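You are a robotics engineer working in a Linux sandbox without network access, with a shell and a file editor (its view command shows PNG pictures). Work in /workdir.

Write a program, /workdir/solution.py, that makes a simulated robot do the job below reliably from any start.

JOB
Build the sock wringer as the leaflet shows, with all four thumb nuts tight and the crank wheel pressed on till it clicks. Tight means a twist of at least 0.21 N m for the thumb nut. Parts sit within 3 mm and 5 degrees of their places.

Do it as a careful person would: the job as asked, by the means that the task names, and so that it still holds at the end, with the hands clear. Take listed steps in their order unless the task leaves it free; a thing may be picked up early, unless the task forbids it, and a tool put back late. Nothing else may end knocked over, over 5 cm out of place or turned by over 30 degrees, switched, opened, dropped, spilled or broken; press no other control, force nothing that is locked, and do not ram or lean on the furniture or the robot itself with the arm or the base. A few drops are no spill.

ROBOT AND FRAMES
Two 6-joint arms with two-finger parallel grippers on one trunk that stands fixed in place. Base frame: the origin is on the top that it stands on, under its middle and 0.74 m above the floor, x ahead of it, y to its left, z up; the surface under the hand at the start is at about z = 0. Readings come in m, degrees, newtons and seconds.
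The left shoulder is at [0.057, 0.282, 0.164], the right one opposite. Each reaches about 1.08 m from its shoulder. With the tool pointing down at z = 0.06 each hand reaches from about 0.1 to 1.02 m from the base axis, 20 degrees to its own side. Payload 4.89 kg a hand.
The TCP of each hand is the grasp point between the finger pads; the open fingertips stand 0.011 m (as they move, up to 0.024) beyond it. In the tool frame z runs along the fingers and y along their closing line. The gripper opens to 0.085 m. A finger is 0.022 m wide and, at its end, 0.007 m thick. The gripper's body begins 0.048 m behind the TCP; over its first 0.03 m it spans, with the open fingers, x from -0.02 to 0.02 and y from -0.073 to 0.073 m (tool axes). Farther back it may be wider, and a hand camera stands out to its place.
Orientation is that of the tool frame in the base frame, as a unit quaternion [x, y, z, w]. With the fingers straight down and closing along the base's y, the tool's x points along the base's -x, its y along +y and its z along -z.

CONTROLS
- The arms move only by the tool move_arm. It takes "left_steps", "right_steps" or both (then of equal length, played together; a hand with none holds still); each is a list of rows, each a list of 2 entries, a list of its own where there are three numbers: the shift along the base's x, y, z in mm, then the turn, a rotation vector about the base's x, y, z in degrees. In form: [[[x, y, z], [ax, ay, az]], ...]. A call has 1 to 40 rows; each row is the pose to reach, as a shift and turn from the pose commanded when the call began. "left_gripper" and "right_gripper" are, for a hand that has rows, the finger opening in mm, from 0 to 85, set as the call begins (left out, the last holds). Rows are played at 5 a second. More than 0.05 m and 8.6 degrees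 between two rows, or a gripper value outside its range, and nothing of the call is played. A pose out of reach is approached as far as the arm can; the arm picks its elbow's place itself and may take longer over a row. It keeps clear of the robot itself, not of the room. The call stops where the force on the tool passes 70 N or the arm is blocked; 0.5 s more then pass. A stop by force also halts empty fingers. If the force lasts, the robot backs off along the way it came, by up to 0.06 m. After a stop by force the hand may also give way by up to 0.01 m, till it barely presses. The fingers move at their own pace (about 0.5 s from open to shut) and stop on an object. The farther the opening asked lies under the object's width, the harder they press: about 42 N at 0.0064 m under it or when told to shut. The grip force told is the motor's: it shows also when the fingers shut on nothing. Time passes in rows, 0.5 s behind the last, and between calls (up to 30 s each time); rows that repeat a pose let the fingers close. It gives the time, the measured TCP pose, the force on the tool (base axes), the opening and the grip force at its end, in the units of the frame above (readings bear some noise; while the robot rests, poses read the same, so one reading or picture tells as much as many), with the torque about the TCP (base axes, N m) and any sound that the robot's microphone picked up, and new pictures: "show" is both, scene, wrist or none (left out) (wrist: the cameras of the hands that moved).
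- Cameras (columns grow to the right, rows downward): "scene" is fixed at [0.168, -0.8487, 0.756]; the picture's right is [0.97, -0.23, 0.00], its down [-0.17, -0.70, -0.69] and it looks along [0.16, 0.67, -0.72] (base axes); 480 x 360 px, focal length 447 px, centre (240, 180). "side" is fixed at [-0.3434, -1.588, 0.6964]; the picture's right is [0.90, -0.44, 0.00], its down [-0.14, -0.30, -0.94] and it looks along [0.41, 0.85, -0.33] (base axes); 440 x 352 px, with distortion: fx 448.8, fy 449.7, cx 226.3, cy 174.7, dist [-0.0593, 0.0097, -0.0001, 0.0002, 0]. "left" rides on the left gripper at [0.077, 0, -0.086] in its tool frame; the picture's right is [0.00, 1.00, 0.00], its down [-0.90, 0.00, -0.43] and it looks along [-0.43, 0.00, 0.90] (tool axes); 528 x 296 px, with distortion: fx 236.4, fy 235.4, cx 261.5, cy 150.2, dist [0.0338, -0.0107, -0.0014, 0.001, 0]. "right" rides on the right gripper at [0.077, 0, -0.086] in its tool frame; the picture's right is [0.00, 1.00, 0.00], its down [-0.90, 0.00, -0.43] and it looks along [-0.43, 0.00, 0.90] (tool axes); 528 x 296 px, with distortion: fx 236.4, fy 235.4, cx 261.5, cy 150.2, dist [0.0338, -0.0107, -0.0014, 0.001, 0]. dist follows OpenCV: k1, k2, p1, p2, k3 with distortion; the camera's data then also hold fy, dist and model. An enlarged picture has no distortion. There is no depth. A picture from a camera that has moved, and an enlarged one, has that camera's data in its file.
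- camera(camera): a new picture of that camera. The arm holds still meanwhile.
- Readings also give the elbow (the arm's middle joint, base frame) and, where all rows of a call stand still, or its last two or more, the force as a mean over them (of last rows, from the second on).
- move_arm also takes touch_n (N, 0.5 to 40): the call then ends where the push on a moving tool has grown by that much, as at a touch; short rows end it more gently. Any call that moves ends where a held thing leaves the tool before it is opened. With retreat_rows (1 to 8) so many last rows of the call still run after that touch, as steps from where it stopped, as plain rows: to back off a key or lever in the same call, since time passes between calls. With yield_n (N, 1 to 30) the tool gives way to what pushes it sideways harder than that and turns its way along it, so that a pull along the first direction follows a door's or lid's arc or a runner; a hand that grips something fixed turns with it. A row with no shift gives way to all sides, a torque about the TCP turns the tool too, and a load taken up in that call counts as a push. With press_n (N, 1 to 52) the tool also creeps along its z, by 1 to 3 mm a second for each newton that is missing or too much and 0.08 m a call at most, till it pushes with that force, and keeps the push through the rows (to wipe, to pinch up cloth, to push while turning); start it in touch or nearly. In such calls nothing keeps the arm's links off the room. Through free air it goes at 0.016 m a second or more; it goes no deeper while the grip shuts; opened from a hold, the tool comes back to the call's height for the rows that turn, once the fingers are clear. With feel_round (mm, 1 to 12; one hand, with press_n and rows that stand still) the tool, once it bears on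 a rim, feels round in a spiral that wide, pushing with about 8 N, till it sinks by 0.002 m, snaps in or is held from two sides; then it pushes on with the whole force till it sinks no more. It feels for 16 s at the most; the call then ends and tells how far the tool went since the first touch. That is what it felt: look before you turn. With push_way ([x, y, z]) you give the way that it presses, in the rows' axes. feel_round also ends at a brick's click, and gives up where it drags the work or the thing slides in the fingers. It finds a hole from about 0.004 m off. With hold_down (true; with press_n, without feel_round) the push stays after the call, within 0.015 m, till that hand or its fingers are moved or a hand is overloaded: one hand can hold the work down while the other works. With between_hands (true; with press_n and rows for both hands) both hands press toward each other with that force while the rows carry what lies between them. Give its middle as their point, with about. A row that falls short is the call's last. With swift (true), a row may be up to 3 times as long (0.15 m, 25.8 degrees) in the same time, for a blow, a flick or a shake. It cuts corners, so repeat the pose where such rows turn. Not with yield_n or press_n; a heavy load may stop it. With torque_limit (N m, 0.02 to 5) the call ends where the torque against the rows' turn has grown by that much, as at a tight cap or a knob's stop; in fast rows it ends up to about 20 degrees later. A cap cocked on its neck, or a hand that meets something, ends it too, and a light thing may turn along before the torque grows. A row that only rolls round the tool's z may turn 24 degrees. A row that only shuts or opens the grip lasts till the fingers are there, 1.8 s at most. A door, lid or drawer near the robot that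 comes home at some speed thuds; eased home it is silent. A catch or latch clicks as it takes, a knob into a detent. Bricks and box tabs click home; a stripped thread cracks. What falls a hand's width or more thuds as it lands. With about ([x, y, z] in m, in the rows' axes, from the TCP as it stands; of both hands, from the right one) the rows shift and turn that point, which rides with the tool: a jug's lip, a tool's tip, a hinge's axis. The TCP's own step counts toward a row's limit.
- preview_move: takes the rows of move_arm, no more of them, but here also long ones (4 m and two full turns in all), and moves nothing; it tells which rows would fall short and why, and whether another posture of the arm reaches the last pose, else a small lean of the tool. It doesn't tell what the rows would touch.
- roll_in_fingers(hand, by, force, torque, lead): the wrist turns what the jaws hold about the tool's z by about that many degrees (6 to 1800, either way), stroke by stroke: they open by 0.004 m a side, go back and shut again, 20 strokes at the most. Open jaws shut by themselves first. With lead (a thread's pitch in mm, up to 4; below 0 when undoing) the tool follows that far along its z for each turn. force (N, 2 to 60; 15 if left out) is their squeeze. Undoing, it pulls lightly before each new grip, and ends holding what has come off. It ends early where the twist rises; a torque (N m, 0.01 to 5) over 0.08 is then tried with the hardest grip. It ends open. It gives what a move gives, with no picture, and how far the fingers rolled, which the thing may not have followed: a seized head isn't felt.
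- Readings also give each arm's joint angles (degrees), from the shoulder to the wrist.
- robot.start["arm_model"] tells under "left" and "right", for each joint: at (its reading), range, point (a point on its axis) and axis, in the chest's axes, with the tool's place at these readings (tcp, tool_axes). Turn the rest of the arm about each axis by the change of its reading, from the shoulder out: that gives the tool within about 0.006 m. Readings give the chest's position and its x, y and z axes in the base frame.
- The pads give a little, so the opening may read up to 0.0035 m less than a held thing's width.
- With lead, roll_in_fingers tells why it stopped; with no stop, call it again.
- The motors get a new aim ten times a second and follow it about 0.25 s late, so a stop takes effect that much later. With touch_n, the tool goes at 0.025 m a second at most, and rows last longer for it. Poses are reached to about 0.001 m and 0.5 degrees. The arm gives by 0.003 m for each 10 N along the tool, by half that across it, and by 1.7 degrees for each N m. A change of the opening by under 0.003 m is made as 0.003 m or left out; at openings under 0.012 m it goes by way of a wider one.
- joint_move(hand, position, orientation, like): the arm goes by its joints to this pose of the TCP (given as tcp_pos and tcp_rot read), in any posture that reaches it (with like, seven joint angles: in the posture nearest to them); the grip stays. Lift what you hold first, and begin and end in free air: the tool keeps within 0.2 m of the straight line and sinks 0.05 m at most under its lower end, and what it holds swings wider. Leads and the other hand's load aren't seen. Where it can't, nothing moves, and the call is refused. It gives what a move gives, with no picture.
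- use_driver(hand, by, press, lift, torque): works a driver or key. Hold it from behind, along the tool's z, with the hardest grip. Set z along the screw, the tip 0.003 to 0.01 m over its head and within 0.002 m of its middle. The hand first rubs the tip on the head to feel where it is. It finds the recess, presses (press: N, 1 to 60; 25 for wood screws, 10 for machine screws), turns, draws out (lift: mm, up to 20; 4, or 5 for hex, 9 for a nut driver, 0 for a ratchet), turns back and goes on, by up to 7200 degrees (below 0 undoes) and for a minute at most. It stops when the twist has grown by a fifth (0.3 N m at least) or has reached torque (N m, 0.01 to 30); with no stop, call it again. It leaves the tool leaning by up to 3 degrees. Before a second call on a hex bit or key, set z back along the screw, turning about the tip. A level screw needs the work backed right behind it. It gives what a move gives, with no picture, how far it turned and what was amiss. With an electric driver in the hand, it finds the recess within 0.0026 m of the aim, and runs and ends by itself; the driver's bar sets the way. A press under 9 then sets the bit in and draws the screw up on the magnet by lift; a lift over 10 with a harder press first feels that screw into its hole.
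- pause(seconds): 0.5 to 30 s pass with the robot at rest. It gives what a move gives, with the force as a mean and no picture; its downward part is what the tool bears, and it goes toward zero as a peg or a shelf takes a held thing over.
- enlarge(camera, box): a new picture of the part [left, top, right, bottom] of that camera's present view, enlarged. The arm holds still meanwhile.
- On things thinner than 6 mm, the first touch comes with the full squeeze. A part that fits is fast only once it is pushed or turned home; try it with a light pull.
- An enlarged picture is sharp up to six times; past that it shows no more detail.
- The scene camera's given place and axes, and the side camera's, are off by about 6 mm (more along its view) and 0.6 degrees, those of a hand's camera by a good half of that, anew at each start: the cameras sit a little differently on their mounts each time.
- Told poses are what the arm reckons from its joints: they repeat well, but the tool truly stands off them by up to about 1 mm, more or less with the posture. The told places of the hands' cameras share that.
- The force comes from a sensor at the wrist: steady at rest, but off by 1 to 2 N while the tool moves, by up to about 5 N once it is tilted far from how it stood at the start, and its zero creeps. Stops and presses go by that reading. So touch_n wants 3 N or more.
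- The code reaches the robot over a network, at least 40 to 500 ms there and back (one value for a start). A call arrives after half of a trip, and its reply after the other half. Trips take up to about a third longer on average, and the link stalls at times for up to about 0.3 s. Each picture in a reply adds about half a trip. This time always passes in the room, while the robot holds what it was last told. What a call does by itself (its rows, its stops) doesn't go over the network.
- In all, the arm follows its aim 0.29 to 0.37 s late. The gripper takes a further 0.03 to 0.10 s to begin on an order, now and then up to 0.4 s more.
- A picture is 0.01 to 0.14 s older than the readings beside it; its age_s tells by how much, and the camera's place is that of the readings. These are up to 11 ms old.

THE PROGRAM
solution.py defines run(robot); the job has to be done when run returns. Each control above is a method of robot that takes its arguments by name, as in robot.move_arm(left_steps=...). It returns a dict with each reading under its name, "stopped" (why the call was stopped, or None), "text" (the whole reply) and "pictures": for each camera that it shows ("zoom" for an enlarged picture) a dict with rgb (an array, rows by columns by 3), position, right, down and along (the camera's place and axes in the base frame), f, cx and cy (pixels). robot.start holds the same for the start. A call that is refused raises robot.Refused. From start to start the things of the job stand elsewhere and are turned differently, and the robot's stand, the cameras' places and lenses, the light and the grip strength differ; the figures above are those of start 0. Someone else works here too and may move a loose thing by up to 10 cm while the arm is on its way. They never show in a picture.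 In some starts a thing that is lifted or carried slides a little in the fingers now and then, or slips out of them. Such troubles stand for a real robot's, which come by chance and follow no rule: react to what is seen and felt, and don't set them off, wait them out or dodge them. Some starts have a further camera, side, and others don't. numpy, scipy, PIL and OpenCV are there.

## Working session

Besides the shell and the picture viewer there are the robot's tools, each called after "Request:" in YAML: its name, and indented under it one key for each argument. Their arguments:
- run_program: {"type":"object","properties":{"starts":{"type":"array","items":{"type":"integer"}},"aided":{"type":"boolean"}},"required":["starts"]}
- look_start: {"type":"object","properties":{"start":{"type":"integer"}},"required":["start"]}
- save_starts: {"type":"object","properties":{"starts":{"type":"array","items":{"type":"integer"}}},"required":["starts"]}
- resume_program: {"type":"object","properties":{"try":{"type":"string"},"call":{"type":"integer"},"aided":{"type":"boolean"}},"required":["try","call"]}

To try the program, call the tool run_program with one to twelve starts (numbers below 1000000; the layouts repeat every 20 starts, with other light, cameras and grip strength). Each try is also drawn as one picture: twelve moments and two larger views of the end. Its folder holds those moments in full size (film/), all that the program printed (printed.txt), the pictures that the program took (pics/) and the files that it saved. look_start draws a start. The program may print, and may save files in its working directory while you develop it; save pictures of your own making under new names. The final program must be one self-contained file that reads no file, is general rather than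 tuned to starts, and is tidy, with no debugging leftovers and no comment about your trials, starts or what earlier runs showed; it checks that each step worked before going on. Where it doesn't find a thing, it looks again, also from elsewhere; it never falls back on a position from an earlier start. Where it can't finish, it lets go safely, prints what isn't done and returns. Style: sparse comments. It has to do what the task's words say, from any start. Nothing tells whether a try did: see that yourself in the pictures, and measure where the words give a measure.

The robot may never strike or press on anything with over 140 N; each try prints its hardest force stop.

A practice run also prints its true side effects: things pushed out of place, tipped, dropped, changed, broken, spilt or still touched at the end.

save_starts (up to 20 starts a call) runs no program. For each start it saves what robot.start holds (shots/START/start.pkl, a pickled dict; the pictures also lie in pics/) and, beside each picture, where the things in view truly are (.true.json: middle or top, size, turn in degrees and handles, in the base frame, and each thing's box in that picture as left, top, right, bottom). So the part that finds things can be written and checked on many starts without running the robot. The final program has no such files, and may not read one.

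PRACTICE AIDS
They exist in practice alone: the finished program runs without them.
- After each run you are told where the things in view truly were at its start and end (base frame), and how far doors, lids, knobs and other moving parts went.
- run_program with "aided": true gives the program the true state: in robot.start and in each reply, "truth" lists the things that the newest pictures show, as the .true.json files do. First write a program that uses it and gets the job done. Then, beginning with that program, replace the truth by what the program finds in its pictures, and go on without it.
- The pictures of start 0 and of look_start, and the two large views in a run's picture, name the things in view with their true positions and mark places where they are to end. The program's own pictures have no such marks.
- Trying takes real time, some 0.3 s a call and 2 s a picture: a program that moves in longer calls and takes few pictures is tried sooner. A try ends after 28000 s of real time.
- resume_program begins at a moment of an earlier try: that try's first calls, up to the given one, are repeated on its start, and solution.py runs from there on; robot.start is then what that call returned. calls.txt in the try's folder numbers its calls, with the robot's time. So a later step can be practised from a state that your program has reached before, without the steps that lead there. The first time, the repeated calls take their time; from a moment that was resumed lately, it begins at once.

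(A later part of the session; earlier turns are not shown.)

```bash
cd /workdir && cat src/f_plan.py
```

```text
# ---------------------------------------------------------------- planning

@dataclass(eq=False)
class Thing:
    name: str
    pose: np.ndarray
    seat: np.ndarray = None
    refused: list = field(default_factory=list)
    setbacks: list = field(default_factory=list)

    @property
    def shape(self):
        return SHAPES[self.name]

    @property
    def loose(self):
        return self.seat is None and self.name not in FIXTURES

    def corners(self, margin=0.0):
        box = itertools.product(*zip(self.shape.low - margin, self.shape.high + margin))
        return apply(self.pose, list(box))


class Obstacles:
    """Gaps to the table and to the things on it."""

    def __init__(self, things):
        slabs = [t for t in things if t.name == "leaflet" or t.name in BOARDS]
        self.slabs = [(t.shape, inv(t.pose), 0.006 * (t.name == "leaflet")) for t in slabs]
        self.cloud = np.vstack([[(0, 0, -1)]] + [apply(t.pose, t.shape.cloud) for t in things if t not in slabs])
        self.tree = cKDTree(self.cloud)

    def gap(self, shape, T, limit=0.02):
        cloud = apply(T, shape.cloud)
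        gap = min(limit, cloud[:, 2].min())
        for slab, back, margin in self.slabs:
            if margin or gap + BOARD * MM > cloud[:, 2].min():
                gap = min(gap, slab.depth(apply(back, cloud)).min() - margin)
        near = self.cloud[self.cloud[:, 2] > cloud[:, 2].min() - limit]
        near = apply(inv(T), near)
        near = near[((near > shape.low - limit) & (near < shape.high + limit)).all(1)]
        return min(gap, shape.depth(near).min()) if len(near) else gap

    def clear_of(self, links):
        """Whether the arm, from the elbow to the wrist, keeps off everything."""
        links = links[3:7]
        t = np.linspace(0, 1, 7)[:, None, None]
        points = links[:, :3] * (1 - t) + links[:, 3:6] * t
        gap = np.minimum(self.tree.query(points, distance_upper_bound=0.1)[0], points[..., 2])
        for slab, back, _ in self.slabs:
            gap = np.minimum(gap, slab.depth(apply(back, points)))
        return (gap - links[:, 6]).min() > 0.015


@dataclass(eq=False)
class Grasp:
    """The tool's pose in the part's frame. Only a firm grasp is used to fit the part."""
    pose: np.ndarray
    width: float
    cost: float
    firm: bool


def grasp_family(centre, closing, width, approach, tilts, depths, cost, firm=False):
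    """Grasps whose fingertips reach past `centre` by one of the depths (mm), the first preferred."""
    for degrees, (rank, depth), flip in itertools.product(tilts, enumerate(depths), (1, -1)):
        z = turn(closing, degrees)[:3, :3] @ approach
        at = np.array(centre) * MM + z * (depth * MM - fingertip(width * MM))
        yield Grasp(frame(flip * closing, z, at), width * MM, cost + 0.25 * rank, firm)


@functools.cache
def grasps(name):
    around = range(0, 360, 15)
    radial = [turn(EZ, a)[:3, 1] for a in np.arange(0, 180, 3.75 if "roller" in name else 15)]
    if name == "block":
        families = [((0, 0, 18.5), EY, 18, -EZ, [0], (20, 13, 10), 0, True), ((0, 0, 0), EX, 80, -EZ, around, (6, 1, -2), 1)]
        families += [((x, 0, 0), closing, width, -np.cross(EX, closing), around, (6, 1, -2), 0.6 + abs(x) / 50)
                     for x in (0, -22, 22) for closing, width in ((EY, 18), (EZ, 37))]
    elif name == "plate":
        families = [((0, 0, 0), EY, 18, -EZ, (0, 180), (3, 1), 0, True), ((0, 0, 0), EX, 80, -EZ, (0, 180), (3, 1), 0.2, True),
                    ((0, 0, 0), EX, 80, -EZ, around, (2, -2, -5), 1), ((0, 0, 0), EZ, 10, EY, around, (5, 1), 1)]
        families += [((x, 0, 0), EY, 18, -EZ, around, (2.5, -1), 1) for x in (-25, 25)]
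    elif name == "spring":
        families = [((0, 0, 0), closing, 18, -EZ, around, (5, 1), 0, True) for closing in radial]
        families += [((0, 0, 0), closing, 18, -EZ, range(30, 360, 15), (-1.5,), 0.5) for closing in radial]
        families += [((0, 0, 0), EZ, 16, EX, around, (5, 1), 1)]
    elif name == "nut":
        families = [((0, 0, 2.5), closing, 27.6, -EZ, around, (6, 2.5), 0, True) for closing in radial]
        families += [((0, 0, 2.5), closing, 27.6, -EZ, range(30, 345, 15), (-0.5, -3.5), 0.7) for closing in radial]
        families += [((0, 0, 0), EZ, 15, EX, around, (3,), 1)]
    elif name == "crank":
        families = [((0, 0, 0), closing, 54, -EZ, around, (8, 4), 0, True) for closing in radial]
    elif name == "tray":
        families = [((x, 0, 0), EY, 56, -EZ, (0, -15, 15), (3, 1, -0.5), abs(x) / 40, True) for x in (0, -20, 20, -40, 40)]
    elif name == "bridge":
        families = [((x, 0, 17), EY, 16, -EZ, (0, -15, 15), (10, 7), abs(x) / 30, True) for x in (0, -20, 20)]
    else:
        tilts = [side + lean for side in (0, 180) for lean in (0, 12, -12, 24, -24)]
        families = [((0, 0, 0), closing, 36, np.cross(closing, EZ), tilts, (10, 6), 0, True) for closing in radial]
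    return [grasp for family in families for grasp in grasp_family(*family)]


def levelled(name, T):
    """The same pose, with a round part turned about its axis till its y is level."""
    if not KINDS[name].round:
        return T @ OVER if name == "tray" and T[2, 2] < 0 else T
    axis = T[:3, 2]
    return frame(np.cross(EZ, axis) if abs(axis[2]) < 0.998 else EY, axis, T[:3, 3])


@functools.cache
def likenesses(name):
    """The turns that leave a part looking the same."""
    step = 7.5 if "roller" in name else 15 if KINDS[name].round else 360 if name == "crank" else 180
    spins = [turn(EZ, a) for a in np.arange(0, 360, step)]
    flips = (0, 180) if name in ("plate", "spring", "lower roller") else (0,)
    return [spin @ turn(EX, flip) for spin in spins for flip in flips]


@dataclass
class Target:
    """Where a part is put: it comes in along `way`, from `rise` metres before. A seat is in the base's frame."""
    pose: np.ndarray
    way: np.ndarray
    rise: float
    seat: np.ndarray = None
    cost: float = 0.0
    lean: float = 50.0
    upright: bool = False

    @property
    def final(self):
        return self.seat is not None


@dataclass
class Move:
    arm: Arm
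    grasp: Grasp
    opening: float
    lift: float
    target: Target
    drop: float
    release: float
    cost: float


HOVER, LIFT, ABOVE, PRESS_OPENING = 0.1, 0.025, (STUD_TOP + 12) * MM, 0.032


def crowding(gap):
    return 0.3 * max(0.0, 4 - gap / MM) ** 1.5 if gap > 0.9 * MM else np.inf


def openings(width):
    return [(min(85, round(width / MM) + extra), cost) for extra, cost in ((12, 0), (6, 0.5))][:1 + (width < 0.075)]


def remembered(method):
    """Keeps a planner's results; poses count as equal when they are within rounding."""
    @functools.wraps(method)
    def lookup(self, *arguments):
        key = method.__name__, *[(a.round(5) + 0.0).tobytes() if isinstance(a, np.ndarray) else a for a in arguments]
        if key not in self.memory:
            self.memory[key] = method(self, *arguments)
        return self.memory[key]
    return lookup


class Planner:
    """Finds how one part gets to its targets, if need be by way of a free spot and a new grasp."""

    def __init__(self, arms, part, things, goals):
        self.arms, self.part, self.goals = arms, part, goals
        self.obstacles = Obstacles([t for t in things if t is not part])
        self.base = next(t for t in things if t.name == "base")
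        self.memory = {}

    @remembered
    def lift(self, start):
        """How far the part goes straight up at first: from the base, till it is over the studs."""
        cloud = apply(inv(self.base.pose) @ start, self.part.shape.cloud)
        inside = (np.abs(cloud[:, :2]) < self.base.shape.high[:2] - 0.008).all(1).any()
        return max(LIFT, inside * (ABOVE - cloud[:, 2].min()))

    @remembered
    def reach(self, arm, T):
        """The cost of an arm's posture at a tool pose."""
        q = arm.joints(T)
        if q is None or any(a is arm and distance(T, U) < 0.015 and twist(T, U) < 3 for a, U in self.part.refused):
            return np.inf
        links = arm.links(q)
        cramp = max(0.0, -body_gap(links))
        if not (cramp < 0.028 and self.obstacles.clear_of(links)
                and any(clear_of_arm(links, arm.other.links(park)) for park in PARKS)):
            return np.inf
        strain = 0.02 * max(0, abs(q[5]) - 155) + 0.01 * max(0, q[2] - 140) + 0.01 * max(0, q[0] - 55)
        return strain + 0.001 * abs(q[5]) + 70 * cramp

    @remembered
    def sweep(self, T, opening, way, length):
        """The hand's least gap as it backs away from a pose against `way`."""
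        gap = 1.0
        for back in np.linspace(0, length, int(length / 0.018) + 1 + (length > 0)):
            gap = min(gap, self.obstacles.gap(hand_shape(opening), moved(T, -back * way), 0.005))
            if gap < 0:
                break
        return gap

    @remembered
    def fits_part(self, grasp_pose, opening):
        return hand_shape(opening).depth(apply(inv(grasp_pose), self.part.shape.cloud)).min() > 1.2 * MM

    @remembered
    def picking(self, arm, T, grasp, lift):
        """Cost and opening for taking the part at a tool pose."""
        cost = self.reach(arm, T)
        if cost < np.inf:
            cost += self.reach(arm, T @ shift(z=-HOVER)) + self.reach(arm, moved(T, lift * EZ))
        best = np.inf, 0
        if cost < np.inf:
            for opening, extra in openings(grasp.width):
                if extra + cost < best[0] and self.fits_part(grasp.pose, opening):
                    gap = self.sweep(T, opening, T[:3, 2], HOVER)
                    if gap > 0:
                        gap = min(gap, self.sweep(T, round(grasp.width / MM), -EZ, lift * (tilt(T) > 5)))
                    best = min(best, (cost + extra + crowding(gap + MM * (gap > 0.9 * MM)), opening))
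        return best[0], best[1] * MM

    def putting(self, arm, T, width, target):
        """Cost, height of letting go and opening for putting the part down at a tool pose."""
        best = np.inf, 0, 0
        for drop in (0, 0.004, 0.007, 0.01) if target.final and self.part.name == "plate" else (0,):
            U = moved(T, -drop * target.way)
            cost = 80 * drop + self.reach(arm, U)
            if cost < best[0]:
                cost += self.reach(arm, moved(T, -target.rise * target.way)) + self.reach(arm, U @ shift(z=-HOVER))
            if cost < best[0]:
                gap = self.sweep(U, round(width / MM), target.way, target.rise)
                for opening, extra in openings(width) if gap > 0 else ():
                    least = min(gap, self.sweep(U, opening, U[:3, 2], 0.06))
                    best = min(best, (cost + 0.3 * extra + crowding(least + MM * (least > 0.9 * MM)), drop, opening))
        return best[0], best[1], best[2] * MM

    def pressing(self):
        """Cost and arm for the crank, its tool poses for pressing on the face and for holding the rim, and the other hand's."""
        options, way = [], -self.part.pose[:3, 2]
        for arm, roll, slant, flip in itertools.product(self.arms, (0, -20, 20), (30, 45, 60, 72), (0, 180)):
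            centre = self.part.pose @ turn(EZ, roll) @ turn(EY, -slant) @ frame(EY, -EZ)
            press = moved(centre @ shift(x=-0.01, z=-fingertip(PRESS_OPENING)) @ turn(EZ, flip), -0.006 * way)
            grasp = centre @ shift(z=0.006 - fingertip(0.054)) @ turn(EZ, flip)
            cost = sum(self.reach(arm, T) for T in (press, moved(grasp, 0.01 * way), press @ shift(z=-HOVER)))
            if cost < np.inf:
                cost += crowding(self.sweep(grasp, 68, grasp[:3, 2], HOVER)) + abs(roll) / 40 + abs(slant - 50) / 50
                options.append((cost + twist(press, arm.pose) / 400, arm, press, grasp))
        for cost, arm, press, grasp in sorted(options, key=lambda option: option[0]):
            hold = self.steadying(arm, grasp)
            if hold is not None and cost < np.inf:
                return cost, arm, press, grasp, hold
        return np.inf, None, None, None, None

    def steadying(self, arm, T):
        """A tool pose in which the other hand holds the wringer by its handle while this one works at T."""
        working = [arm.links(arm.joints(U)) for U in (T, T @ shift(z=-HOVER))]
        options = []
        for x, flip, lean in itertools.product((-30, 0, 30), (1, -1), (0, -15, 15)):
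            U = self.base.pose @ shift(x * MM, 0, (HANDLE_FOOT + 2) * MM) @ turn(EY, lean) @ frame(flip * EY, -EZ)
            poses = [U @ shift(z=-fingertip(0.016) - back) for back in (0, 0.06)]
            cost = sum(self.reach(arm.other, V) for V in poses) + abs(lean) / 10
            if cost < np.inf:
                room = min(gaps(arm.other.links(arm.other.joints(V))[2:], links).min() for V in poses for links in working)
                if room > 0.05:
                    options.append((cost - 10 * min(room, 0.1) + abs(x) / 100, poses[0]))
        return min(options, key=lambda option: option[0], default=(0, None))[1]

    def transfer(self, start, targets):
        """The cheapest move from a pose to one of the targets."""
        options = [g for g in grasps(self.part.name) if tilt(start @ g.pose) < 62]
        if not options or not targets:
            return None
        heights = np.array([t.pose[2, :3] for t in targets]) @ np.array([g.pose[:3, 2] for g in options]).T
        leans = np.degrees(np.arccos(np.clip(-heights, -1, 1)))
        first = np.array([tilt(start @ g.pose) for g in options])
        bounds = ((leans / 45) ** 2 + 0.01 * leans + (first / 45) ** 2 + 0.01 * first
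                  + [g.cost for g in options] + np.array([[t.cost] for t in targets]))
        bounds[leans > np.array([[t.lean] for t in targets])] = np.inf
        bounds[np.outer([t.final for t in targets], [not g.firm for g in options])] = np.inf
        best, least, lift = None, np.inf, self.lift(start)
        for index in np.argsort(bounds, axis=None, kind="stable"):
            i, j = np.unravel_index(index, bounds.shape)
            if bounds[i, j] >= 0.85 * least - 0.2:
                break
            target, grasp = targets[i], options[j]
            for arm in self.arms:
                cost, opening = self.picking(arm, start @ grasp.pose, grasp, lift)
                cost += bounds[i, j] + 0.001 * twist(start, target.pose) + 1.5 * self.part.setbacks.count(arm)
                cost += 5 * max(0.0, 0.02 - arm.side * start[1, 3])
                if cost < least and target.upright:
                    cost += 0.3 * self.onward(levelled(self.part.name, target.pose))
                if cost < least:
                    extra, drop, release = self.putting(arm, target.pose @ grasp.pose, grasp.width, target)
                    if cost + extra < least:
                        best, least = Move(arm, grasp, opening, lift, target, drop, release, cost + extra), cost + extra
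        return best

    @remembered
    def onward(self, start):
        move = self.transfer(start, self.goals)
        return move.cost if move else np.inf


def route(arm, goal, obstacles, other, opening=None):
    """Tool poses of a clear way to the joint angles `goal`, the other arm's links standing as given."""
    hand = hand_shape(round((arm.opening if opening is None else opening) / MM))

    def gap(T):
        return min(obstacles.gap(hand, T), obstacles.gap(arm.held.shape, T @ arm.hold) if arm.held else 1)

    def leg(a, b):
        path = []
        for t in np.linspace(0, 1, int(np.abs((b - a) / (3, 3, 3, 4, 4, 7)).max()) + 2)[1:]:
            q = a + t * (b - a)
            links, T = arm.links(q), arm.tool(q)
            near_start = np.abs(q - start).max() < 8
            if gap(T) < margin or not (near_start or body_gap(links) > cramp and clear_of_arm(links, other)
                                       and obstacles.clear_of(links)):
                return None
            path.append(T)
        return path

    def raised(q, height):
        T = arm.tool(q)
        up = arm.joints(placed(T, (*T[:2, 3], max(T[2, 3], height))))
        return q if up is None else up

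    start = arm.joints(arm.pose)
    start = arm.angles if start is None else start
    if gap(arm.tool(goal)) < MM:
        return None
    margin = min(0.017, gap(arm.tool(start)) - 2 * MM, 0.8 * gap(arm.tool(goal)))
    cramp = min(0.0, body_gap(arm.links(start)), body_gap(arm.links(goal))) - MM
    ways = [[]] + [[raised(start, z), raised(goal, z)] for z in (0.19, 0.24, 0.3, 0.38)]
    for z, swing in itertools.product((0, 0.25), (15, 40, -20)):
        over = np.array([swing, -5, 105, 100, 90, (start[5] + goal[5]) / 2])
        ways.append([raised(start, z), over, raised(goal, z)])
    for way in ways:
        stops, path = [start, *way, goal], []
        for a, b in zip(stops, stops[1:]):
            part = leg(a, b)
            if part is None:
                break
            path += part
        else:
            return path
    return None
```

```bash
cd /workdir && cat src/g_bench.py
```

```text
# ---------------------------------------------------------------- the table and what lies on it

TABLE = np.array([(-0.1, -0.7), (0.62, 0.7)])
TABLE_TOP = np.column_stack([TABLE, (0.005, 0.04)])
FAR_SIDE = np.array([(0.5, -0.3), (0.75, 0.3)])
STATIONS = [("right", 0.42, -0.4), ("right", 0.33, -0.1), ("left", 0.42, 0.22), ("left", 0.19, 0.17)]
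FURTHER = [("right", 0.16, 0.0), ("right", 0.19, -0.25), ("left", 0.3, 0.5), ("right", 0.25, -0.55), ("left", 0.45, -0.05)]


def believed(fitted, name):
    if name in FIXTURES:
        return fitted.support > 0.3 and fitted.score > 0.62
    return fitted.support > 0.42 and fitted.score > 0.8


class Bench:
    """What is known of the things on the table, and the looking that keeps it true."""

    def __init__(self, robot):
        readings, self.sounds = dict(robot.start), set()
        self.arms = {name: Arm(robot, name, readings, self.sounds) for name in ("right", "left")}
        self.arms["right"].other, self.arms["left"].other = self.arms["left"], self.arms["right"]
        self.things = []

    def named(self, name):
        return [t for t in self.things if t.name == name]

    @property
    def base(self):
        return self.named("base")[0]

    def others(self, *without):
        return [(t.shape, t.pose) for t in self.things if t not in without]

    def ground(self, x, y, inset=0.0):
        spots = np.stack([x, y, 0 * x], -1)
        within = [(np.abs(apply(inv(t.pose), spots)) < t.shape.high - inset)[..., :2].all(-1) for t in self.things if t.name in BOARDS]
        return BOARD * MM * np.any(within, 0)

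    def missing(self):
        return [name for name, kind in KINDS.items() if len(self.named(name)) < kind.count]

    def travel(self, arm, T, opening=None, then=()):
        """Takes a hand to a pose, with the other arm clear of that and of the poses that come then."""
        goal, other = arm.joints(T), arm.other
        if goal is None:
            raise Blocked("a pose is out of reach")
        obstacles = Obstacles([t for t in self.things if t is not arm.held])
        needed = [arm.links(q) for q in map(arm.joints, [T, *then]) if q is not None]
        for park in [None] if other.held or other.engaged else [None, *PARKS]:
            standing = other.links(other.angles if park is None else park)
            path = all(clear_of_arm(links, standing) for links in needed) and route(arm, goal, obstacles, standing, opening)
            aside = path and park is not None and route(other, park, obstacles, arm.links(arm.angles))
            if aside:
                other.follow(aside)
            if aside or path and park is None:
                return arm.follow(path, opening, 0.7 if arm.held else 1.0)
        raise Blocked("no clear way was found")

    def park(self, arm):
        if not any(np.abs(arm.angles - park).max() < 3 for park in PARKS):
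            self.travel(arm, arm.tool(PARKS[0]))

    def hover(self, arm, eye, sight=-EZ):
        """Brings a hand's camera to a place from where it has a free view along `sight`."""
        R = aligning(-EZ, sight) @ turn(EY, 12) @ DOWN
        self.park(arm.other)
        self.travel(arm, moved(R, eye - apply(R, arm.camera[:3, 3])), 0.085)

    def look_round(self, box):
        """Views of a box from several sides, all by one hand."""
        middle = box.mean(0)
        for arm in sorted(self.arms.values(), key=lambda arm: -arm.side * middle[1]):
            views = []
            for offset in np.array([(-0.13, 0, 0.33), (-0.02, 0.13, 0.33), (0.09, 0, 0.34), (-0.02, -0.13, 0.33)]):
                with suppress(Blocked):
                    self.hover(arm, middle + offset, -offset)
                    views.append(arm.look(list(itertools.product(*box.T)), 1.9))
            if len(views) > 1:
                return views
        raise Blocked("no hand gets a view")

    def overview(self, name, x, y, z=0.45, density=1.55):
        """A wide view from high over a spot."""
        arm = self.arms[name]
        self.hover(arm, (x, y, z))
        return arm.look([(x + a * z, y + b * z, 0) for a in (-0.33, 0.45 if density > 1 else 1) for b in (-0.93, 0.93)], density)

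    def find(self, names, views, region=TABLE):
        """Adds the things of these kinds that the views show and that are not yet known."""
        for name in [name for name in names if region is FAR_SIDE or name != "leaflet"]:
            count = KINDS[name].count - len(self.named(name))
            ground = (lambda x, y: 0.0) if name in FIXTURES else self.ground
            for found in detect(name, views, region, ground, self.others(), count) if count else ():
                if believed(found, name):
                    self.things.append(Thing(name, self.settled(name, found, views, self.others())))

    def find_anyhow(self, views, box):
        """Adds the missing parts that lie within a box, at whatever height and slant."""
        for name in [name for name in self.missing() if name not in FIXTURES]:
            while name in self.missing():
                found = locate(KINDS[name], views, box, self.others())
                if not believed(found, name) or found.support < 0.5:
                    break
                self.things.append(Thing(name, self.settled(name, found, views, self.others())))

    def settled(self, name, fitted, views, others):
        """A fitted pose, kept above the ground, and laid flat on it if the views bear that out as well."""
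        shape, T = SHAPES[name], fitted.pose
        views = showing(views, T, shape)
        if name in FIXTURES or not views:
            return T
        sight = sum(unit(v.eye - T[:3, 3]) for v in views)
        if KINDS[name].round and abs(T[2, 2]) < 0.7:
            up = unit(EZ - T[2, 2] * T[:3, 2])
        else:
            k = np.argmax(np.abs(T[2, :3]))
            up = T[:3, k] * np.sign(T[2, k])
        flat = resting(shape, aligning(up, EZ) @ T, *T[:2, 3], self.ground(*T[:2, 3]))
        sunk = flat[2, 3] - T[2, 3]
        if angle(up, EZ) < 15 and sunk > -0.012:
            flat = fit(shape, moved(flat, sight * (1, 1, 0) * sunk / sight[2]), views, others, (2, 1.2, 0.7, 0.5), FLAT)
            if flat.support > 0.85 * fitted.support or angle(up, EZ) < 2.5 and abs(sunk) < 2 * MM:
                T = flat.pose
        x, y, z = apply(T, shape.cloud).T
        return levelled(name, moved(T, sight / sight[2] * max(0.0, (self.ground(x, y, 0.004) - z).max())))

    def calibrate(self, arm):
        arm.go(placed(arm.pose, (*arm.pose[:2, 3], max(0.38, arm.pose[2, 3]))), 0.085)
        for park in PARKS:
            if arm.calibrate():
                return
            with suppress(Blocked):
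                self.travel(arm, arm.tool(park))
        raise Failure(f"the {arm.name} camera does not show the fingers")

    def survey(self):
        for arm in self.arms.values():
            self.calibrate(arm)
        for x, y in ((0.5, -0.05), (0.45, -0.15), (0.52, 0.05)):
            self.things = []
            ahead = self.overview("right", x, y, 0.55, 0.5)
            views = [self.overview(*station) for station in STATIONS]
            self.find(["leaflet"], [ahead], FAR_SIDE)
            self.find(self.missing(), views)
            self.find_anyhow(views[:2], np.minimum(TABLE_TOP, (1, 0.05, 1)))
            self.find_anyhow(views[2:], np.maximum(TABLE_TOP, (-1, 0, 0)))
            self.search(self.missing(), FURTHER)
            if self.named("base") and self.named("leaflet"):
                return
        raise Failure("the base and the leaflet were not found")

    def search(self, names, stations):
        """Looks from one station after another till no thing of these kinds is missing."""
        for station in stations:
            if set(names) & set(self.missing()):
                with suppress(Blocked):
                    view = self.overview(*station)
                    self.update([view])
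                    self.find_anyhow([view], TABLE_TOP)

    def examine(self, point):
        """Looks at a spot from several sides and finds all that lies there anew."""
        box = point * (1, 1, 0) + [(-0.12, -0.12, 0), (0.12, 0.12, 0.16)]
        views = self.look_round(box)
        if np.linalg.norm(point[:2] - self.base.pose[:2, 3]) < 0.15:
            self.sight_base(views)
        self.update(views)
        self.find_anyhow(views, box)

    def update(self, views):
        """Forgets the loose things that the views show to be gone, and finds them anew."""
        for thing in [t for t in self.things if t.loose and not any(t is arm.held for arm in self.arms.values())]:
            kind, others = KINDS[thing.name], self.others(thing)
            clear = [v for v in views if self.in_sight(thing, v)]
            if clear:
                fitted = refine(kind, thing.pose, clear, others)
                if fitted.support < 0.6:
                    fitted = refine(kind, thing.pose, clear, others, thorough=True)
                if not believed(fitted, thing.name):
                    self.things.remove(thing)
                elif judge(kind.shape, thing.pose, clear, others).support < 0.8 * fitted.support:
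                    thing.pose = self.settled(thing.name, fitted, clear, others)
        self.find([name for name in self.missing() if name not in FIXTURES], views)

    def in_sight(self, thing, view):
        faces = view.faces(thing.shape, thing.pose)
        seen = view.inside(view.project(faces)) & view.unhidden(faces, self.others(thing))
        return len(faces) > 0 and seen.mean() > 0.8 and angle(view.eye - thing.pose[:3, 3], EZ) < 50

    def inspect(self, part, views):
        """Fits a loose part to close views. Tells whether it is still there."""
        kind, others = KINDS[part.name], self.others(part)
        fitted = refine(kind, part.pose, views, others, thorough=True)
        if fitted.support < 0.7:
            box = part.pose[:3, 3] + np.array([[-0.025], [0.025]])
            fitted = max(fitted, locate(kind, views, box, others), key=lambda f: f.score)
        there = believed(rate(kind, judge(kind.shape, fitted.pose, views[-1:], others), views[-1:], others), part.name)
        if there:
            part.pose = self.settled(part.name, fitted, views, others)
        return there

    def move_base(self, T):
        self.base.pose = T
        for thing in self.things:
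            if thing.seat is not None:
                thing.pose = T @ thing.seat

    def over_base(self, part):
        return (np.abs(apply(inv(self.base.pose), part.pose[:3, 3])) < self.base.shape.high + 0.005)[:2].all()

    def stack(self):
        """The base with the parts that have no play on it as one shape, and all else."""
        members = [t for t in self.things if t.seat is not None and t.name in ("block", "plate", "bridge")]
        group = Group([(self.base.shape, np.eye(4))] + [(t.shape, t.seat) for t in members])
        return group, self.others(self.base, *members)

    def sight_base(self, views):
        """Trims the base's pose by the views, or finds that it has been pushed a little."""
        (shape, others), start = self.stack(), moved(self.base.pose, -self.base.pose[2, 3] * EZ)
        fitted = fit(shape, start, views, others, (2.5, 1.5, 1, 0.7, 0.5), stiffness((0.9, 0.9, 0.3), (0.05, 0.05, 0.3)))
        if fitted.support < 0.6:
            pushed = fit(shape, start, views, others, (7, 5, 3, 2, 1.2, 0.7, 0.5), FLAT)
            fitted = pushed if pushed.support > fitted.support + 0.12 else fitted
        if fitted.support < 0.33:
            raise Failure("the base is not where it was")
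        self.move_base(placed(turn(EZ, heading(fitted.pose[:3, 0])), fitted.pose[:3, 3]))

    def find_base(self, view):
        """Finds the base again, with what is on it, near where it stood."""
        old, (shape, others) = self.base.pose, self.stack()
        region = old[:2, 3] + np.array([[-0.13], [0.13]])
        hints = sorted(search(KINDS["base"], view, region, lambda x, y: 0.0, ()), key=lambda hint: -hint[0])
        starts = [T if T[:3, 0] @ old[:3, 0] > 0 else T @ turn(EZ, 180) for _, T in hints[:6]]
        fits = [fit(shape, T, [view], (), (8, 5, 3, 1.5, 1, 0.6), FLAT) for T in [moved(old, -old[2, 3] * EZ), *starts]]
        best = max(fits, key=lambda f: f.support)
        if best.support > 0.3:
            self.move_base(best.pose)

    def look_over(self, point):
        """A wide view of a spot's surroundings, by the hand that gets there."""
        x, y = np.clip(point[:2], (0.14, -0.58), (0.47, 0.58))
        for name in ("left", "right") if y > 0 else ("right", "left"):
            with suppress(Blocked):
                return self.overview(name, x, y)
        raise Blocked("no hand gets a view")

    def spots(self, part):
        """Free, flat places to put a part down on, the best first."""
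        grid = np.array([(x, y, 0.004) for x in np.arange(0.16, 0.47, 0.02) for y in np.arange(-0.4, 0.5, 0.02)])
        room = np.full(len(grid), 0.13)
        for thing in self.things:
            if thing.name in BOARDS:
                own = np.abs(apply(inv(thing.pose), grid)[:, :2]) - thing.shape.high[:2]
                edge = np.abs(own.max(1)) if thing.name == "parts board" else own.max(1)
                room[edge < part.shape.reach + 0.006] = 0
            elif thing is not part:
                low = apply(thing.pose, thing.shape.cloud[::3])
                room = np.minimum(room, cKDTree(low[:, :2]).query(grid[:, :2])[0] - 0.04 * (thing.name == "leaflet"))
        merit = room - 0.06 * np.linalg.norm(grid[:, :2] - (0.3, part.pose[1, 3] / 2), axis=1)
        spots = []
        for i in np.argsort(-merit):
            if room[i] > part.shape.reach + 0.01 and all(np.linalg.norm(grid[i] - s) > 0.12 for s in spots):
                spots.append(grid[i])
        return spots[:3]
```

```bash
cd /workdir && cat src/h_job.py
```

```text
# ---------------------------------------------------------------- the job

def seats(places, z, R=np.eye(4)):
    return [placed(R, np.array([x, y, z]) * MM) for x, y in places]


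def crank_seat(outward):
    """The crank's place, handle down, on the shaft end that points this way."""
    return frame(np.cross(outward, -EZ), outward, (113 * outward + 83 * EZ) * MM)


ENDS = [(-STUD_X, 0), (STUD_X, 0)]
STUDS = [(-STUD_X, -STUD_Y), (STUD_X, STUD_Y), (-STUD_X, STUD_Y), (STUD_X, -STUD_Y)]
ACROSS, ALONG = turn(EZ, 90), turn(EY, 90)
STEPS = [("drip tray", "tray", seats([(0, 0)], 21)),
         ("lower blocks", "block", seats(ENDS, 34.5, ACROSS)),
         ("lower roller", "lower roller", seats([(0, 0)], 46, ALONG)),
         ("upper blocks", "block", seats(ENDS, 71.5, ACROSS)),
         ("drive roller", "drive roller", seats([(0, 0)], 83, ALONG)),
         ("keeper plates", "plate", seats(ENDS, 95, ACROSS)),
         ("springs", "spring", seats(STUDS, 108)),
         ("top bridge", "bridge", seats([(0, 0)], 121)),
         ("thumb nuts", "nut", seats(STUDS, 133.5)),
         ("crank wheel", "crank", [crank_seat(EX), crank_seat(-EX)])]
# Parts that no stud guides: how high over its seat each gets a last look, and how far it may be off (mm).
UNGUIDED = {"tray": (9, 2.0), "lower roller": (28, 1.2), "drive roller": (28, 1.2)}
THREADED = ("block", "plate", "spring", "bridge")
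# How a part may be put down on its way to standing upright; from a slant it tips the rest of the way.
STANCES = {"block": [turn(axis, degrees) for axis in (EX, EY) for degrees in (90, -90)],
           "plate": [turn(EX, 90)], "spring": [turn(EY, 90)], "nut": [turn(EY, 90), turn(EY, 60)],
           "crank": [turn(EY, 50) @ turn(EZ, spin) for spin in range(0, 360, 45)]}
NUT_TORQUE, PLAY = 0.3, 2.5 * MM


def density(part):
    return float(np.clip(0.16 / part.shape.reach, 2.4, 6))


class Job(Bench):
    """Takes the parts one by one and fits them."""

    spot = np.array([0.35, 0, 0])

    def vacant(self, name, places):
        seated = [t for t in self.things if t.seat is not None]
        if name == "crank":
            shafts = [t.seat[:3, 2] for t in seated if t.name == "drive roller"]
            places = [seat for seat in places if all(seat[:3, 2] @ shaft > 0 for shaft in shafts)]
        return [seat for seat in places if all(distance(seat, t.seat) > 0.005 for t in seated)]

    @property
    def clicked(self):
        return any(not t.loose for t in self.named("crank")) and any("click" in s or "snap" in s for s in self.sounds)

    def undone(self):
        return [step for step in STEPS if self.vacant(*step[1:])] + [("crank's click", None, [])] * (not self.clicked)

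    # -------------------------------------------------------- choosing

    def goals(self, name, places):
        options = [(seat, 0.0) for seat in self.vacant(name, places)]
        if name == "drive roller":
            ways = [places[0], places[0] @ turn(EY, 180)]
            efforts = [min(20.0, self.crank_effort(seat[:3, 2])) for seat in ways]
            options = [(seat, effort - min(efforts)) for seat, effort in zip(ways, efforts)]
        goals = []
        for seat, cost in options:
            way, rise, lean = -EZ, ABOVE - apply(seat, SHAPES[name].cloud)[:, 2].min(), 40 if "roller" in name else 15
            if name == "crank":
                way, rise, lean = -(self.base.pose @ seat)[:3, 2], 0.03, 62
            goals += [Target(self.base.pose @ seat @ same, way, rise, seat @ same, cost, lean) for same in likenesses(name)]
        return goals

    def crank_effort(self, outward):
        """How hard it will be to press the crank onto the finished wringer from this side."""
        things = [t for t in self.things if not t.loose]
        things += [Thing(name, self.base.pose @ seat) for _, name, places in STEPS[:-1] for seat in places]
        seat = crank_seat(outward)
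        crank = Thing("crank", self.base.pose @ seat)
        planner, target = Planner(self.arms.values(), crank, things, []), Target(crank.pose, -crank.pose[:3, 2], 0.03, seat)
        usable = [g for g in grasps("crank") if tilt(g.pose) < 62 and tilt(crank.pose @ g.pose) < 47]
        return planner.pressing()[0] + min(planner.putting(arm, crank.pose @ g.pose, g.width, target)[0] + tilt(g.pose) / 30
                                           + 3 * (arm.side > 0) for arm in self.arms.values() for g in usable[::2])

    def stagings(self, part, stances, upright):
        """Targets on free spots, from where the part is taken anew."""
        targets = []
        for (rank, spot), stance in itertools.product(enumerate(self.spots(part)), stances):
            no_gain = not upright and angle(stance[2, :3], part.pose[2, :3]) < 30
            if not no_gain or np.linalg.norm(spot - part.pose[:3, 3]) > 0.05:
                for yaw in range(0, 360, 30):
                    T = resting(part.shape, turn(EZ, yaw) @ stance, *spot[:2], self.ground(*spot[:2]))
                    cost = 2.5 + 0.15 * rank + 3 * no_gain * ("moved" in part.setbacks)
                    targets.append(Target(T, -EZ, 0.05, cost=cost, upright=upright))
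        return targets

    def choose(self, parts, goals):
        """The part that is easiest to bring to one of the goals, with its first move."""
        name, options = parts[0].name, []
        planners = [Planner(self.arms.values(), part, self.things, goals) for part in parts]
        uprights = [ALONG] if "roller" in name else [same for same in likenesses(name) if same[0, 0] > 0.99]
        for stances, good_enough in ((None, 3.5), (uprights, np.inf), (STANCES.get(name, []), np.inf)):
            for planner in planners:
                targets = goals if stances is None else self.stagings(planner.part, stances, stances is uprights)
                options.append((planner.part, planner.transfer(planner.part.pose, targets)))
            options = [option for option in options if option[1]]
            if any(move.cost < good_enough for _, move in options):
                break
        return min(options, key=lambda option: option[1].cost, default=(None, None))

    # -------------------------------------------------------- taking

    def approach(self, part, move, goals):
        """Brings a hand over a part and makes sure of its pose. Gives the move that suits it then."""
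        arm, views = move.arm, []
        self.park(arm.other)
        grasp = part.pose @ move.grasp.pose
        over = placed(aligning(grasp[:3, 2], -EZ) @ grasp, grasp[:3, 3] + max(0.13, move.lift + 0.03) * EZ)
        for T in sorted([over @ shift(y=side * 0.08) for side in (1, -1)], key=lambda T: distance(T, arm.pose)):
            if not views:
                with suppress(Blocked):
                    self.travel(arm, T, move.opening)
                    views.append(arm.look(part.corners(0.008), density(part)))
        for _ in range(4):
            grasp = part.pose @ move.grasp.pose
            self.travel(arm, grasp @ shift(z=-HOVER), move.opening, [grasp])
            if self.over_base(part):
                self.sight_base([arm.look(self.base.corners(0.005), 2.4)])
            views.append(arm.look(part.corners(0.008), density(part)))
            if not self.inspect(part, views):
                self.things.remove(part)
                raise Failure(f"the {part.name} is not where it was")
            for _ in range(10):
                _, move = self.choose([part], goals)
                if move is None or move.arm is not arm:
                    return None
                grasp = part.pose @ move.grasp.pose
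                if twist(grasp, arm.pose) > 40 or arm.reaches(grasp):
                    break
                part.refused.append((arm, grasp))
            if distance(grasp @ shift(z=-HOVER), arm.pose) < 0.03 and twist(grasp, arm.pose) < 16:
                return move
        return None

    def take(self, part, move):
        arm, grasp, width = move.arm, part.pose @ move.grasp.pose, move.grasp.width
        arm.go(grasp @ shift(z=-HOVER), move.opening)
        arm.align(grasp @ shift(z=-0.045))
        if arm.probe(0.045 * grasp[:3, 2], 7, 4 * MM):
            if distance(arm.pose, grasp) > 2 * MM:
                arm.withdraw(move.opening, 0.08)
                raise Failure(f"the hand met something on its way to the {part.name}")
            arm.go(arm.pose @ shift(z=-0.7 * MM))
        arm.grip(width - (0.003 if part.name == "tray" else 0.008))
        if abs(arm.opening - width + MM) > 3.5 * MM:
            arm.withdraw(move.opening)
            raise Failure(f"the {part.name} was not gripped")
        arm.held, arm.hold, arm.taken = part, inv(arm.pose) @ part.pose, (arm.aim, move)
        if move.lift <= LIFT:
            lifted = moved(arm.aim, LIFT * EZ)
            arm.follow([lifted, lifted @ shift(z=-0.045)], speed=0.4)
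        elif arm.probe(move.lift * EZ, 12, 3 * MM):
            raise Failure(f"the {part.name} is stuck")

    def check_hold(self, arm):
        """Measures how the part sits in the fingers, for it may have slid."""
        part, tool = arm.held, arm.pose
        view = arm.look(part.corners(0.01), 1.5 * density(part))
        if not arm.holding:
            raise Failure(f"the {part.name} slipped out of the fingers")
        best = fit(part.shape, part.pose, [view], (), (1.2, 0.7, 0.5), stiffness((0.3, 0.3, 0.15), (0.2, 0.5, 0.2), tool))
        least = best.support + 0.1
        for down, degrees in itertools.product((0, 0.004, 0.008), (0, -7, 7)):
            start = nudged(part.pose, np.r_[-down * EZ, np.radians(degrees) * tool[:3, 1]])
            slid = fit(part.shape, start, [view], prior=stiffness((1.5, 0.3, 4), (0.3, 6, 0.3), tool))
            if slid.support > least:
                best, least = slid, slid.support
        if best.support < 0.25 or distance(best.pose, part.pose) > 0.008 or twist(best.pose, part.pose) > 12:
            raise Failure(f"the {part.name} has slid too far in the fingers")
        part.pose, arm.hold = best.pose, inv(tool) @ best.pose

    # -------------------------------------------------------- putting

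    def aim_at(self, arm, target, short):
        """Measures the hold and the base, and lines the part up `short` metres before its target."""
        self.check_hold(arm)
        if target.final:
            self.sight_base([arm.look(self.base.corners(0.005), 2.4)])
            target.pose = self.base.pose @ target.seat
        arm.align(moved(target.pose @ inv(arm.hold), -short * target.way))

    @staticmethod
    def left_to_go(arm, target):
        return float((target.pose - arm.held.pose)[:3, 3] @ target.way)

    def put(self, move):
        """Carries the held part to its target and lets go of it there."""
        arm, part, target = move.arm, move.arm.held, move.target
        seat_it = {"nut": self.screw, "crank": self.slip_on}.get(part.name, self.thread)
        if part.name in UNGUIDED or not target.final:
            seat_it = self.lay
        T = target.pose @ inv(arm.hold)
        self.travel(arm, moved(T, -target.rise * target.way), then=[T])
        for _ in range(3):
            self.aim_at(arm, target, target.rise)
            if seat_it(move):
                break
            arm.go(moved(arm.aim, (self.left_to_go(arm, target) - target.rise) * target.way), speed=0.3)
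        else:
            raise Failure(f"the {part.name} did not go into its place")
        arm.withdraw(move.release)
        part.pose, part.seat = levelled(part.name, target.pose), target.seat
        part.refused.clear()
        if not target.final:
            part.setbacks.append("moved")
        elif part.name != "nut":
            view = arm.look(part.corners(0.02), density(part))
            if part.name in UNGUIDED:
                self.sight_base([view])
            self.verify(part, [view])

    def lay(self, move):
        arm, target = move.arm, move.target
        short = UNGUIDED[arm.held.name][0] * MM if target.final else 0.008
        if not arm.probe((self.left_to_go(arm, target) - short) * target.way, 10, 4 * MM):
            if target.final:
                self.aim_at(arm, target, short)
            arm.probe((short + 0.003) * target.way, 4)
        return self.left_to_go(arm, target) < (2 if target.final else 5) * MM

    def thread(self, move):
        """Lowers a part over its studs, feeling round wherever it catches."""
        arm, target = move.arm, move.target
        for yaw in (0, 0, 0, 0.7, -1.4):
            if yaw:
                arm.go(placed(turn(EZ, yaw) @ arm.aim, arm.aim[:3, 3] + MM * EZ))
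            arm.probe((self.left_to_go(arm, target) - (move.drop or -0.003)) * target.way, 5, 3 * MM)
            if self.left_to_go(arm, target) < move.drop + 2.5 * MM:
                return True
            on_tips = apply(arm.held.pose, arm.held.shape.cloud)[:, 2].min() > (LEDGE + 4) * MM
            arm.press(target.way, 7, feel_round=4 if on_tips else 2)
        return False

    def screw(self, move):
        """Sets a nut on its stud and turns it down till it is tight."""
        arm, target, part, hold = move.arm, move.target, move.arm.held, move.arm.hold
        arm.probe((self.left_to_go(arm, target) - 0.002) * target.way, 4, 1.5 * MM)
        arm.press(target.way, 5, feel_round=3)
        left, axis = self.left_to_go(arm, target), part.pose[:3, 3]
        if not 3.5 * MM < left < 7.5 * MM:
            return False
        for _ in range(7):
            degrees, tight = arm.roll(1800, NUT_TORQUE)
            left -= degrees / 360 * MM
            if tight and left < 2 * MM:
                return True
            if tight:
                break
            upright = aligning(part.pose[:3, 2], EZ) @ part.pose
            arm.align(placed(upright, (*axis[:2], target.pose[2, 3] + max(left, 0))) @ inv(hold))
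        for _ in range(5):
            if arm.opening > move.grasp.width + 2 * MM:
                arm.roll(-1800, 1.5 * NUT_TORQUE)
        if arm.opening > move.grasp.width + 2 * MM:
            arm.withdraw(move.release)
        else:
            arm.probe(0.02 * EZ, 8)
        raise Failure("the nut did not run down its thread")

    def slip_on(self, move):
        """Slides the crank onto the shaft as far as it goes freely."""
        arm, target = move.arm, move.target
        self.sounds.clear()
        for _ in range(3):
            arm.probe((self.left_to_go(arm, target) + 0.004) * target.way, 6, 1.5 * MM)
            if self.left_to_go(arm, target) < 3 * MM:
                return True
            arm.press(target.way, 8, feel_round=4)
        return False

    def steady(self, arm, T):
        """Takes hold of the wringer by the bridge's handle."""
        self.travel(arm, T @ shift(z=-0.06), 0.03, [T])
        arm.engaged = True
        if arm.probe(0.06 * T[:3, 2], 8, 4 * MM) and distance(arm.pose, T) > 0.005:
            raise Failure("the hand met something on its way to the bridge")
        arm.grip(0)

    def press_crank(self):
        """Presses on the wheel's face till it clicks, while the other hand holds the wringer."""
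        crank = self.named("crank")[0]
        self.spot = crank.pose[:3, 3]
        _, arm, press, grasp, hold = Planner(self.arms.values(), crank, self.things, []).pressing()
        if arm is None:
            raise Failure("no way to press the crank was found")
        way = -crank.pose[:3, 2]
        self.steady(arm.other, hold)
        self.travel(arm, moved(press, -0.01 * way) @ shift(z=-0.06), PRESS_OPENING, [press])
        arm.engaged = True
        if arm.probe(0.06 * press[:3, 2], 8, 4 * MM):
            raise Failure("the hand met something on its way to the crank")
        if not arm.probe(0.022 * way, 6):
            self.things.remove(crank)
            raise Failure("the crank is off its shaft")
        for force in (30, 45, 52, 52, 52):
            if not self.clicked and distance(arm.pose, press) < 0.018:
                arm.press(way, force)
        slid = (arm.pose - press)[:3, 3] * (1, 1, 0)
        self.move_base(moved(self.base.pose, slid - PLAY * way))
        arm.go(moved(arm.aim, -0.024 * way), speed=0.15)
        arm.align(moved(press, slid - 0.01 * way))
        if not self.clicked:
            raise Failure("the crank did not click")
        self.centre_roller(arm, moved(grasp, slid), way)
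        arm.other.withdraw(0.03, 0.06)

    def centre_roller(self, arm, grasp, way):
        """The press has pushed the drive roller to the end of its play: draws it back by the wheel."""
        arm.grip(0.068)
        if not arm.probe((grasp - arm.aim)[:3, 3], 6, 3 * MM):
            arm.grip(0.05)
            arm.probe(-PLAY * way, 6, 0.6 * MM)
        arm.withdraw(0.068)

    def verify(self, part, views):
        """Checks that a part sits in its seat; if not, it counts as loose again."""
        others = self.others(part)
        fitted = refine(KINDS[part.name], part.pose, views, others, thorough=True)
        off = np.abs((fitted.pose - part.pose)[:3, 3] @ self.base.pose[:3, :3]) / MM
        lean = 90 - abs(90 - angle(fitted.pose[:3, 2], part.pose[:3, 2]))
        slack = 1 + 0.3 * part.setbacks.count("seat")
        if part.name in UNGUIDED:
            wrong = off[0] > UNGUIDED[part.name][1] * slack or off[1] > 2.5 or off[2] > 3 or lean > 2 * slack
        else:
            wrong = off.max() > (12 if part.name == "crank" else 5) * slack
        if wrong and fitted.support > max(0.55, judge(part.shape, part.pose, views, others).support + 0.08):
            part.pose, part.seat = levelled(part.name, fitted.pose), None
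            part.setbacks.append("seat")

    # -------------------------------------------------------- setbacks

    def put_back(self, arm):
        """Empties a hand: what it still holds goes back to where it was taken."""
        part, (origin, move) = arm.held, arm.taken
        with suppress(Failure):
            if arm.holding and np.linalg.norm((arm.pose - origin)[:2, 3]) > 0.002:
                self.travel(arm, moved(origin, max(move.lift, 0.04) * EZ))
        with suppress(Failure):
            if arm.holding:
                arm.probe((origin[2, 3] - arm.aim[2, 3] - 0.003) * EZ, 5, 3 * MM)
        if not arm.holding:
            self.things.remove(part)
        self.spot = part.pose[:3, 3]
        arm.withdraw(move.opening, 0.07)

    def free_hands(self):
        for arm in self.arms.values():
            with suppress(Failure):
                if arm.engaged:
                    arm.withdraw(max(arm.opening, 0.03), 0.06)
        for arm in self.arms.values():
            with suppress(Failure):
                if arm.held:
                    self.put_back(arm)

    def recover(self):
        """Empties the hands, then looks over the wringer and the spot where something went wrong."""
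        self.free_hands()
        with suppress(Failure):
            self.find_base(self.look_over(self.base.pose[:3, 3]))
        with suppress(Failure):
            self.examine(self.spot)
        with suppress(Failure):
            if self.missing():
                self.update([self.look_over(self.spot)])

    def hunt(self, name):
        """Looks for a part all over the table, and then more closely on the wringer and the boards."""
        self.search([name], STATIONS)
        places = [apply(t.pose, (x, 0, 0)) for t in self.things for x in (0.07, -0.07) if t is self.base or t.name in BOARDS]
        for point in sorted(places, key=lambda point: np.linalg.norm(point - self.spot)):
            with suppress(Failure):
                if name in self.missing():
                    self.examine(point)
        self.search([name], FURTHER)

    def adopt(self, name, places):
        """A part that has slid down its studs by itself counts as fitted."""
        for part, goal in itertools.product(self.named(name), self.goals(name, places)):
            if part.loose and distance(part.pose, goal.pose) < 3.5 * MM and twist(part.pose, goal.pose) < 12:
                part.pose, part.seat = goal.pose, goal.seat
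                return True
        return False

    def advance(self, name, places):
        """Takes one part a move further."""
        if name in self.missing():
            self.hunt(name)
        if name in THREADED and self.adopt(name, places):
            return
        parts, goals = [t for t in self.named(name) if t.loose], self.goals(name, places)
        if not parts:
            raise Stop(f"no {name} was found")
        parts = [t for t in parts if self.over_base(t)] or parts
        part, move = self.choose(parts, goals)
        self.spot = (part or parts[0]).pose[:3, 3]
        if move is None:
            raise Failure(f"no way to take the {name} was found")
        arm = move.arm
        try:
            move = self.approach(part, move, goals)
            if move:
                self.take(part, move)
                self.put(move)
        except Blocked:
            part.setbacks.append(arm)
            raise

    def build(self):
        self.survey()
        tries = collections.Counter()
        while self.undone():
            title, name, places = self.undone()[0]
            tries[title] += 1
            if tries[title] > 8 + 5 * len(places):
                raise Stop(f"the {title} could not be fitted")
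            try:
                self.advance(name, places) if name else self.press_crank()
            except Failure:
                self.recover()

    def finish(self):
        self.free_hands()
        for arm in self.arms.values():
            with suppress(Failure):
                self.park(arm)


def run(robot):
    job = Job(robot)
    try:
        job.build()
    except (Failure, Stop) as trouble:
        print(f"Stopped: {trouble}. Not done: {', '.join(step[0] for step in job.undone())}.")
    job.finish()
```

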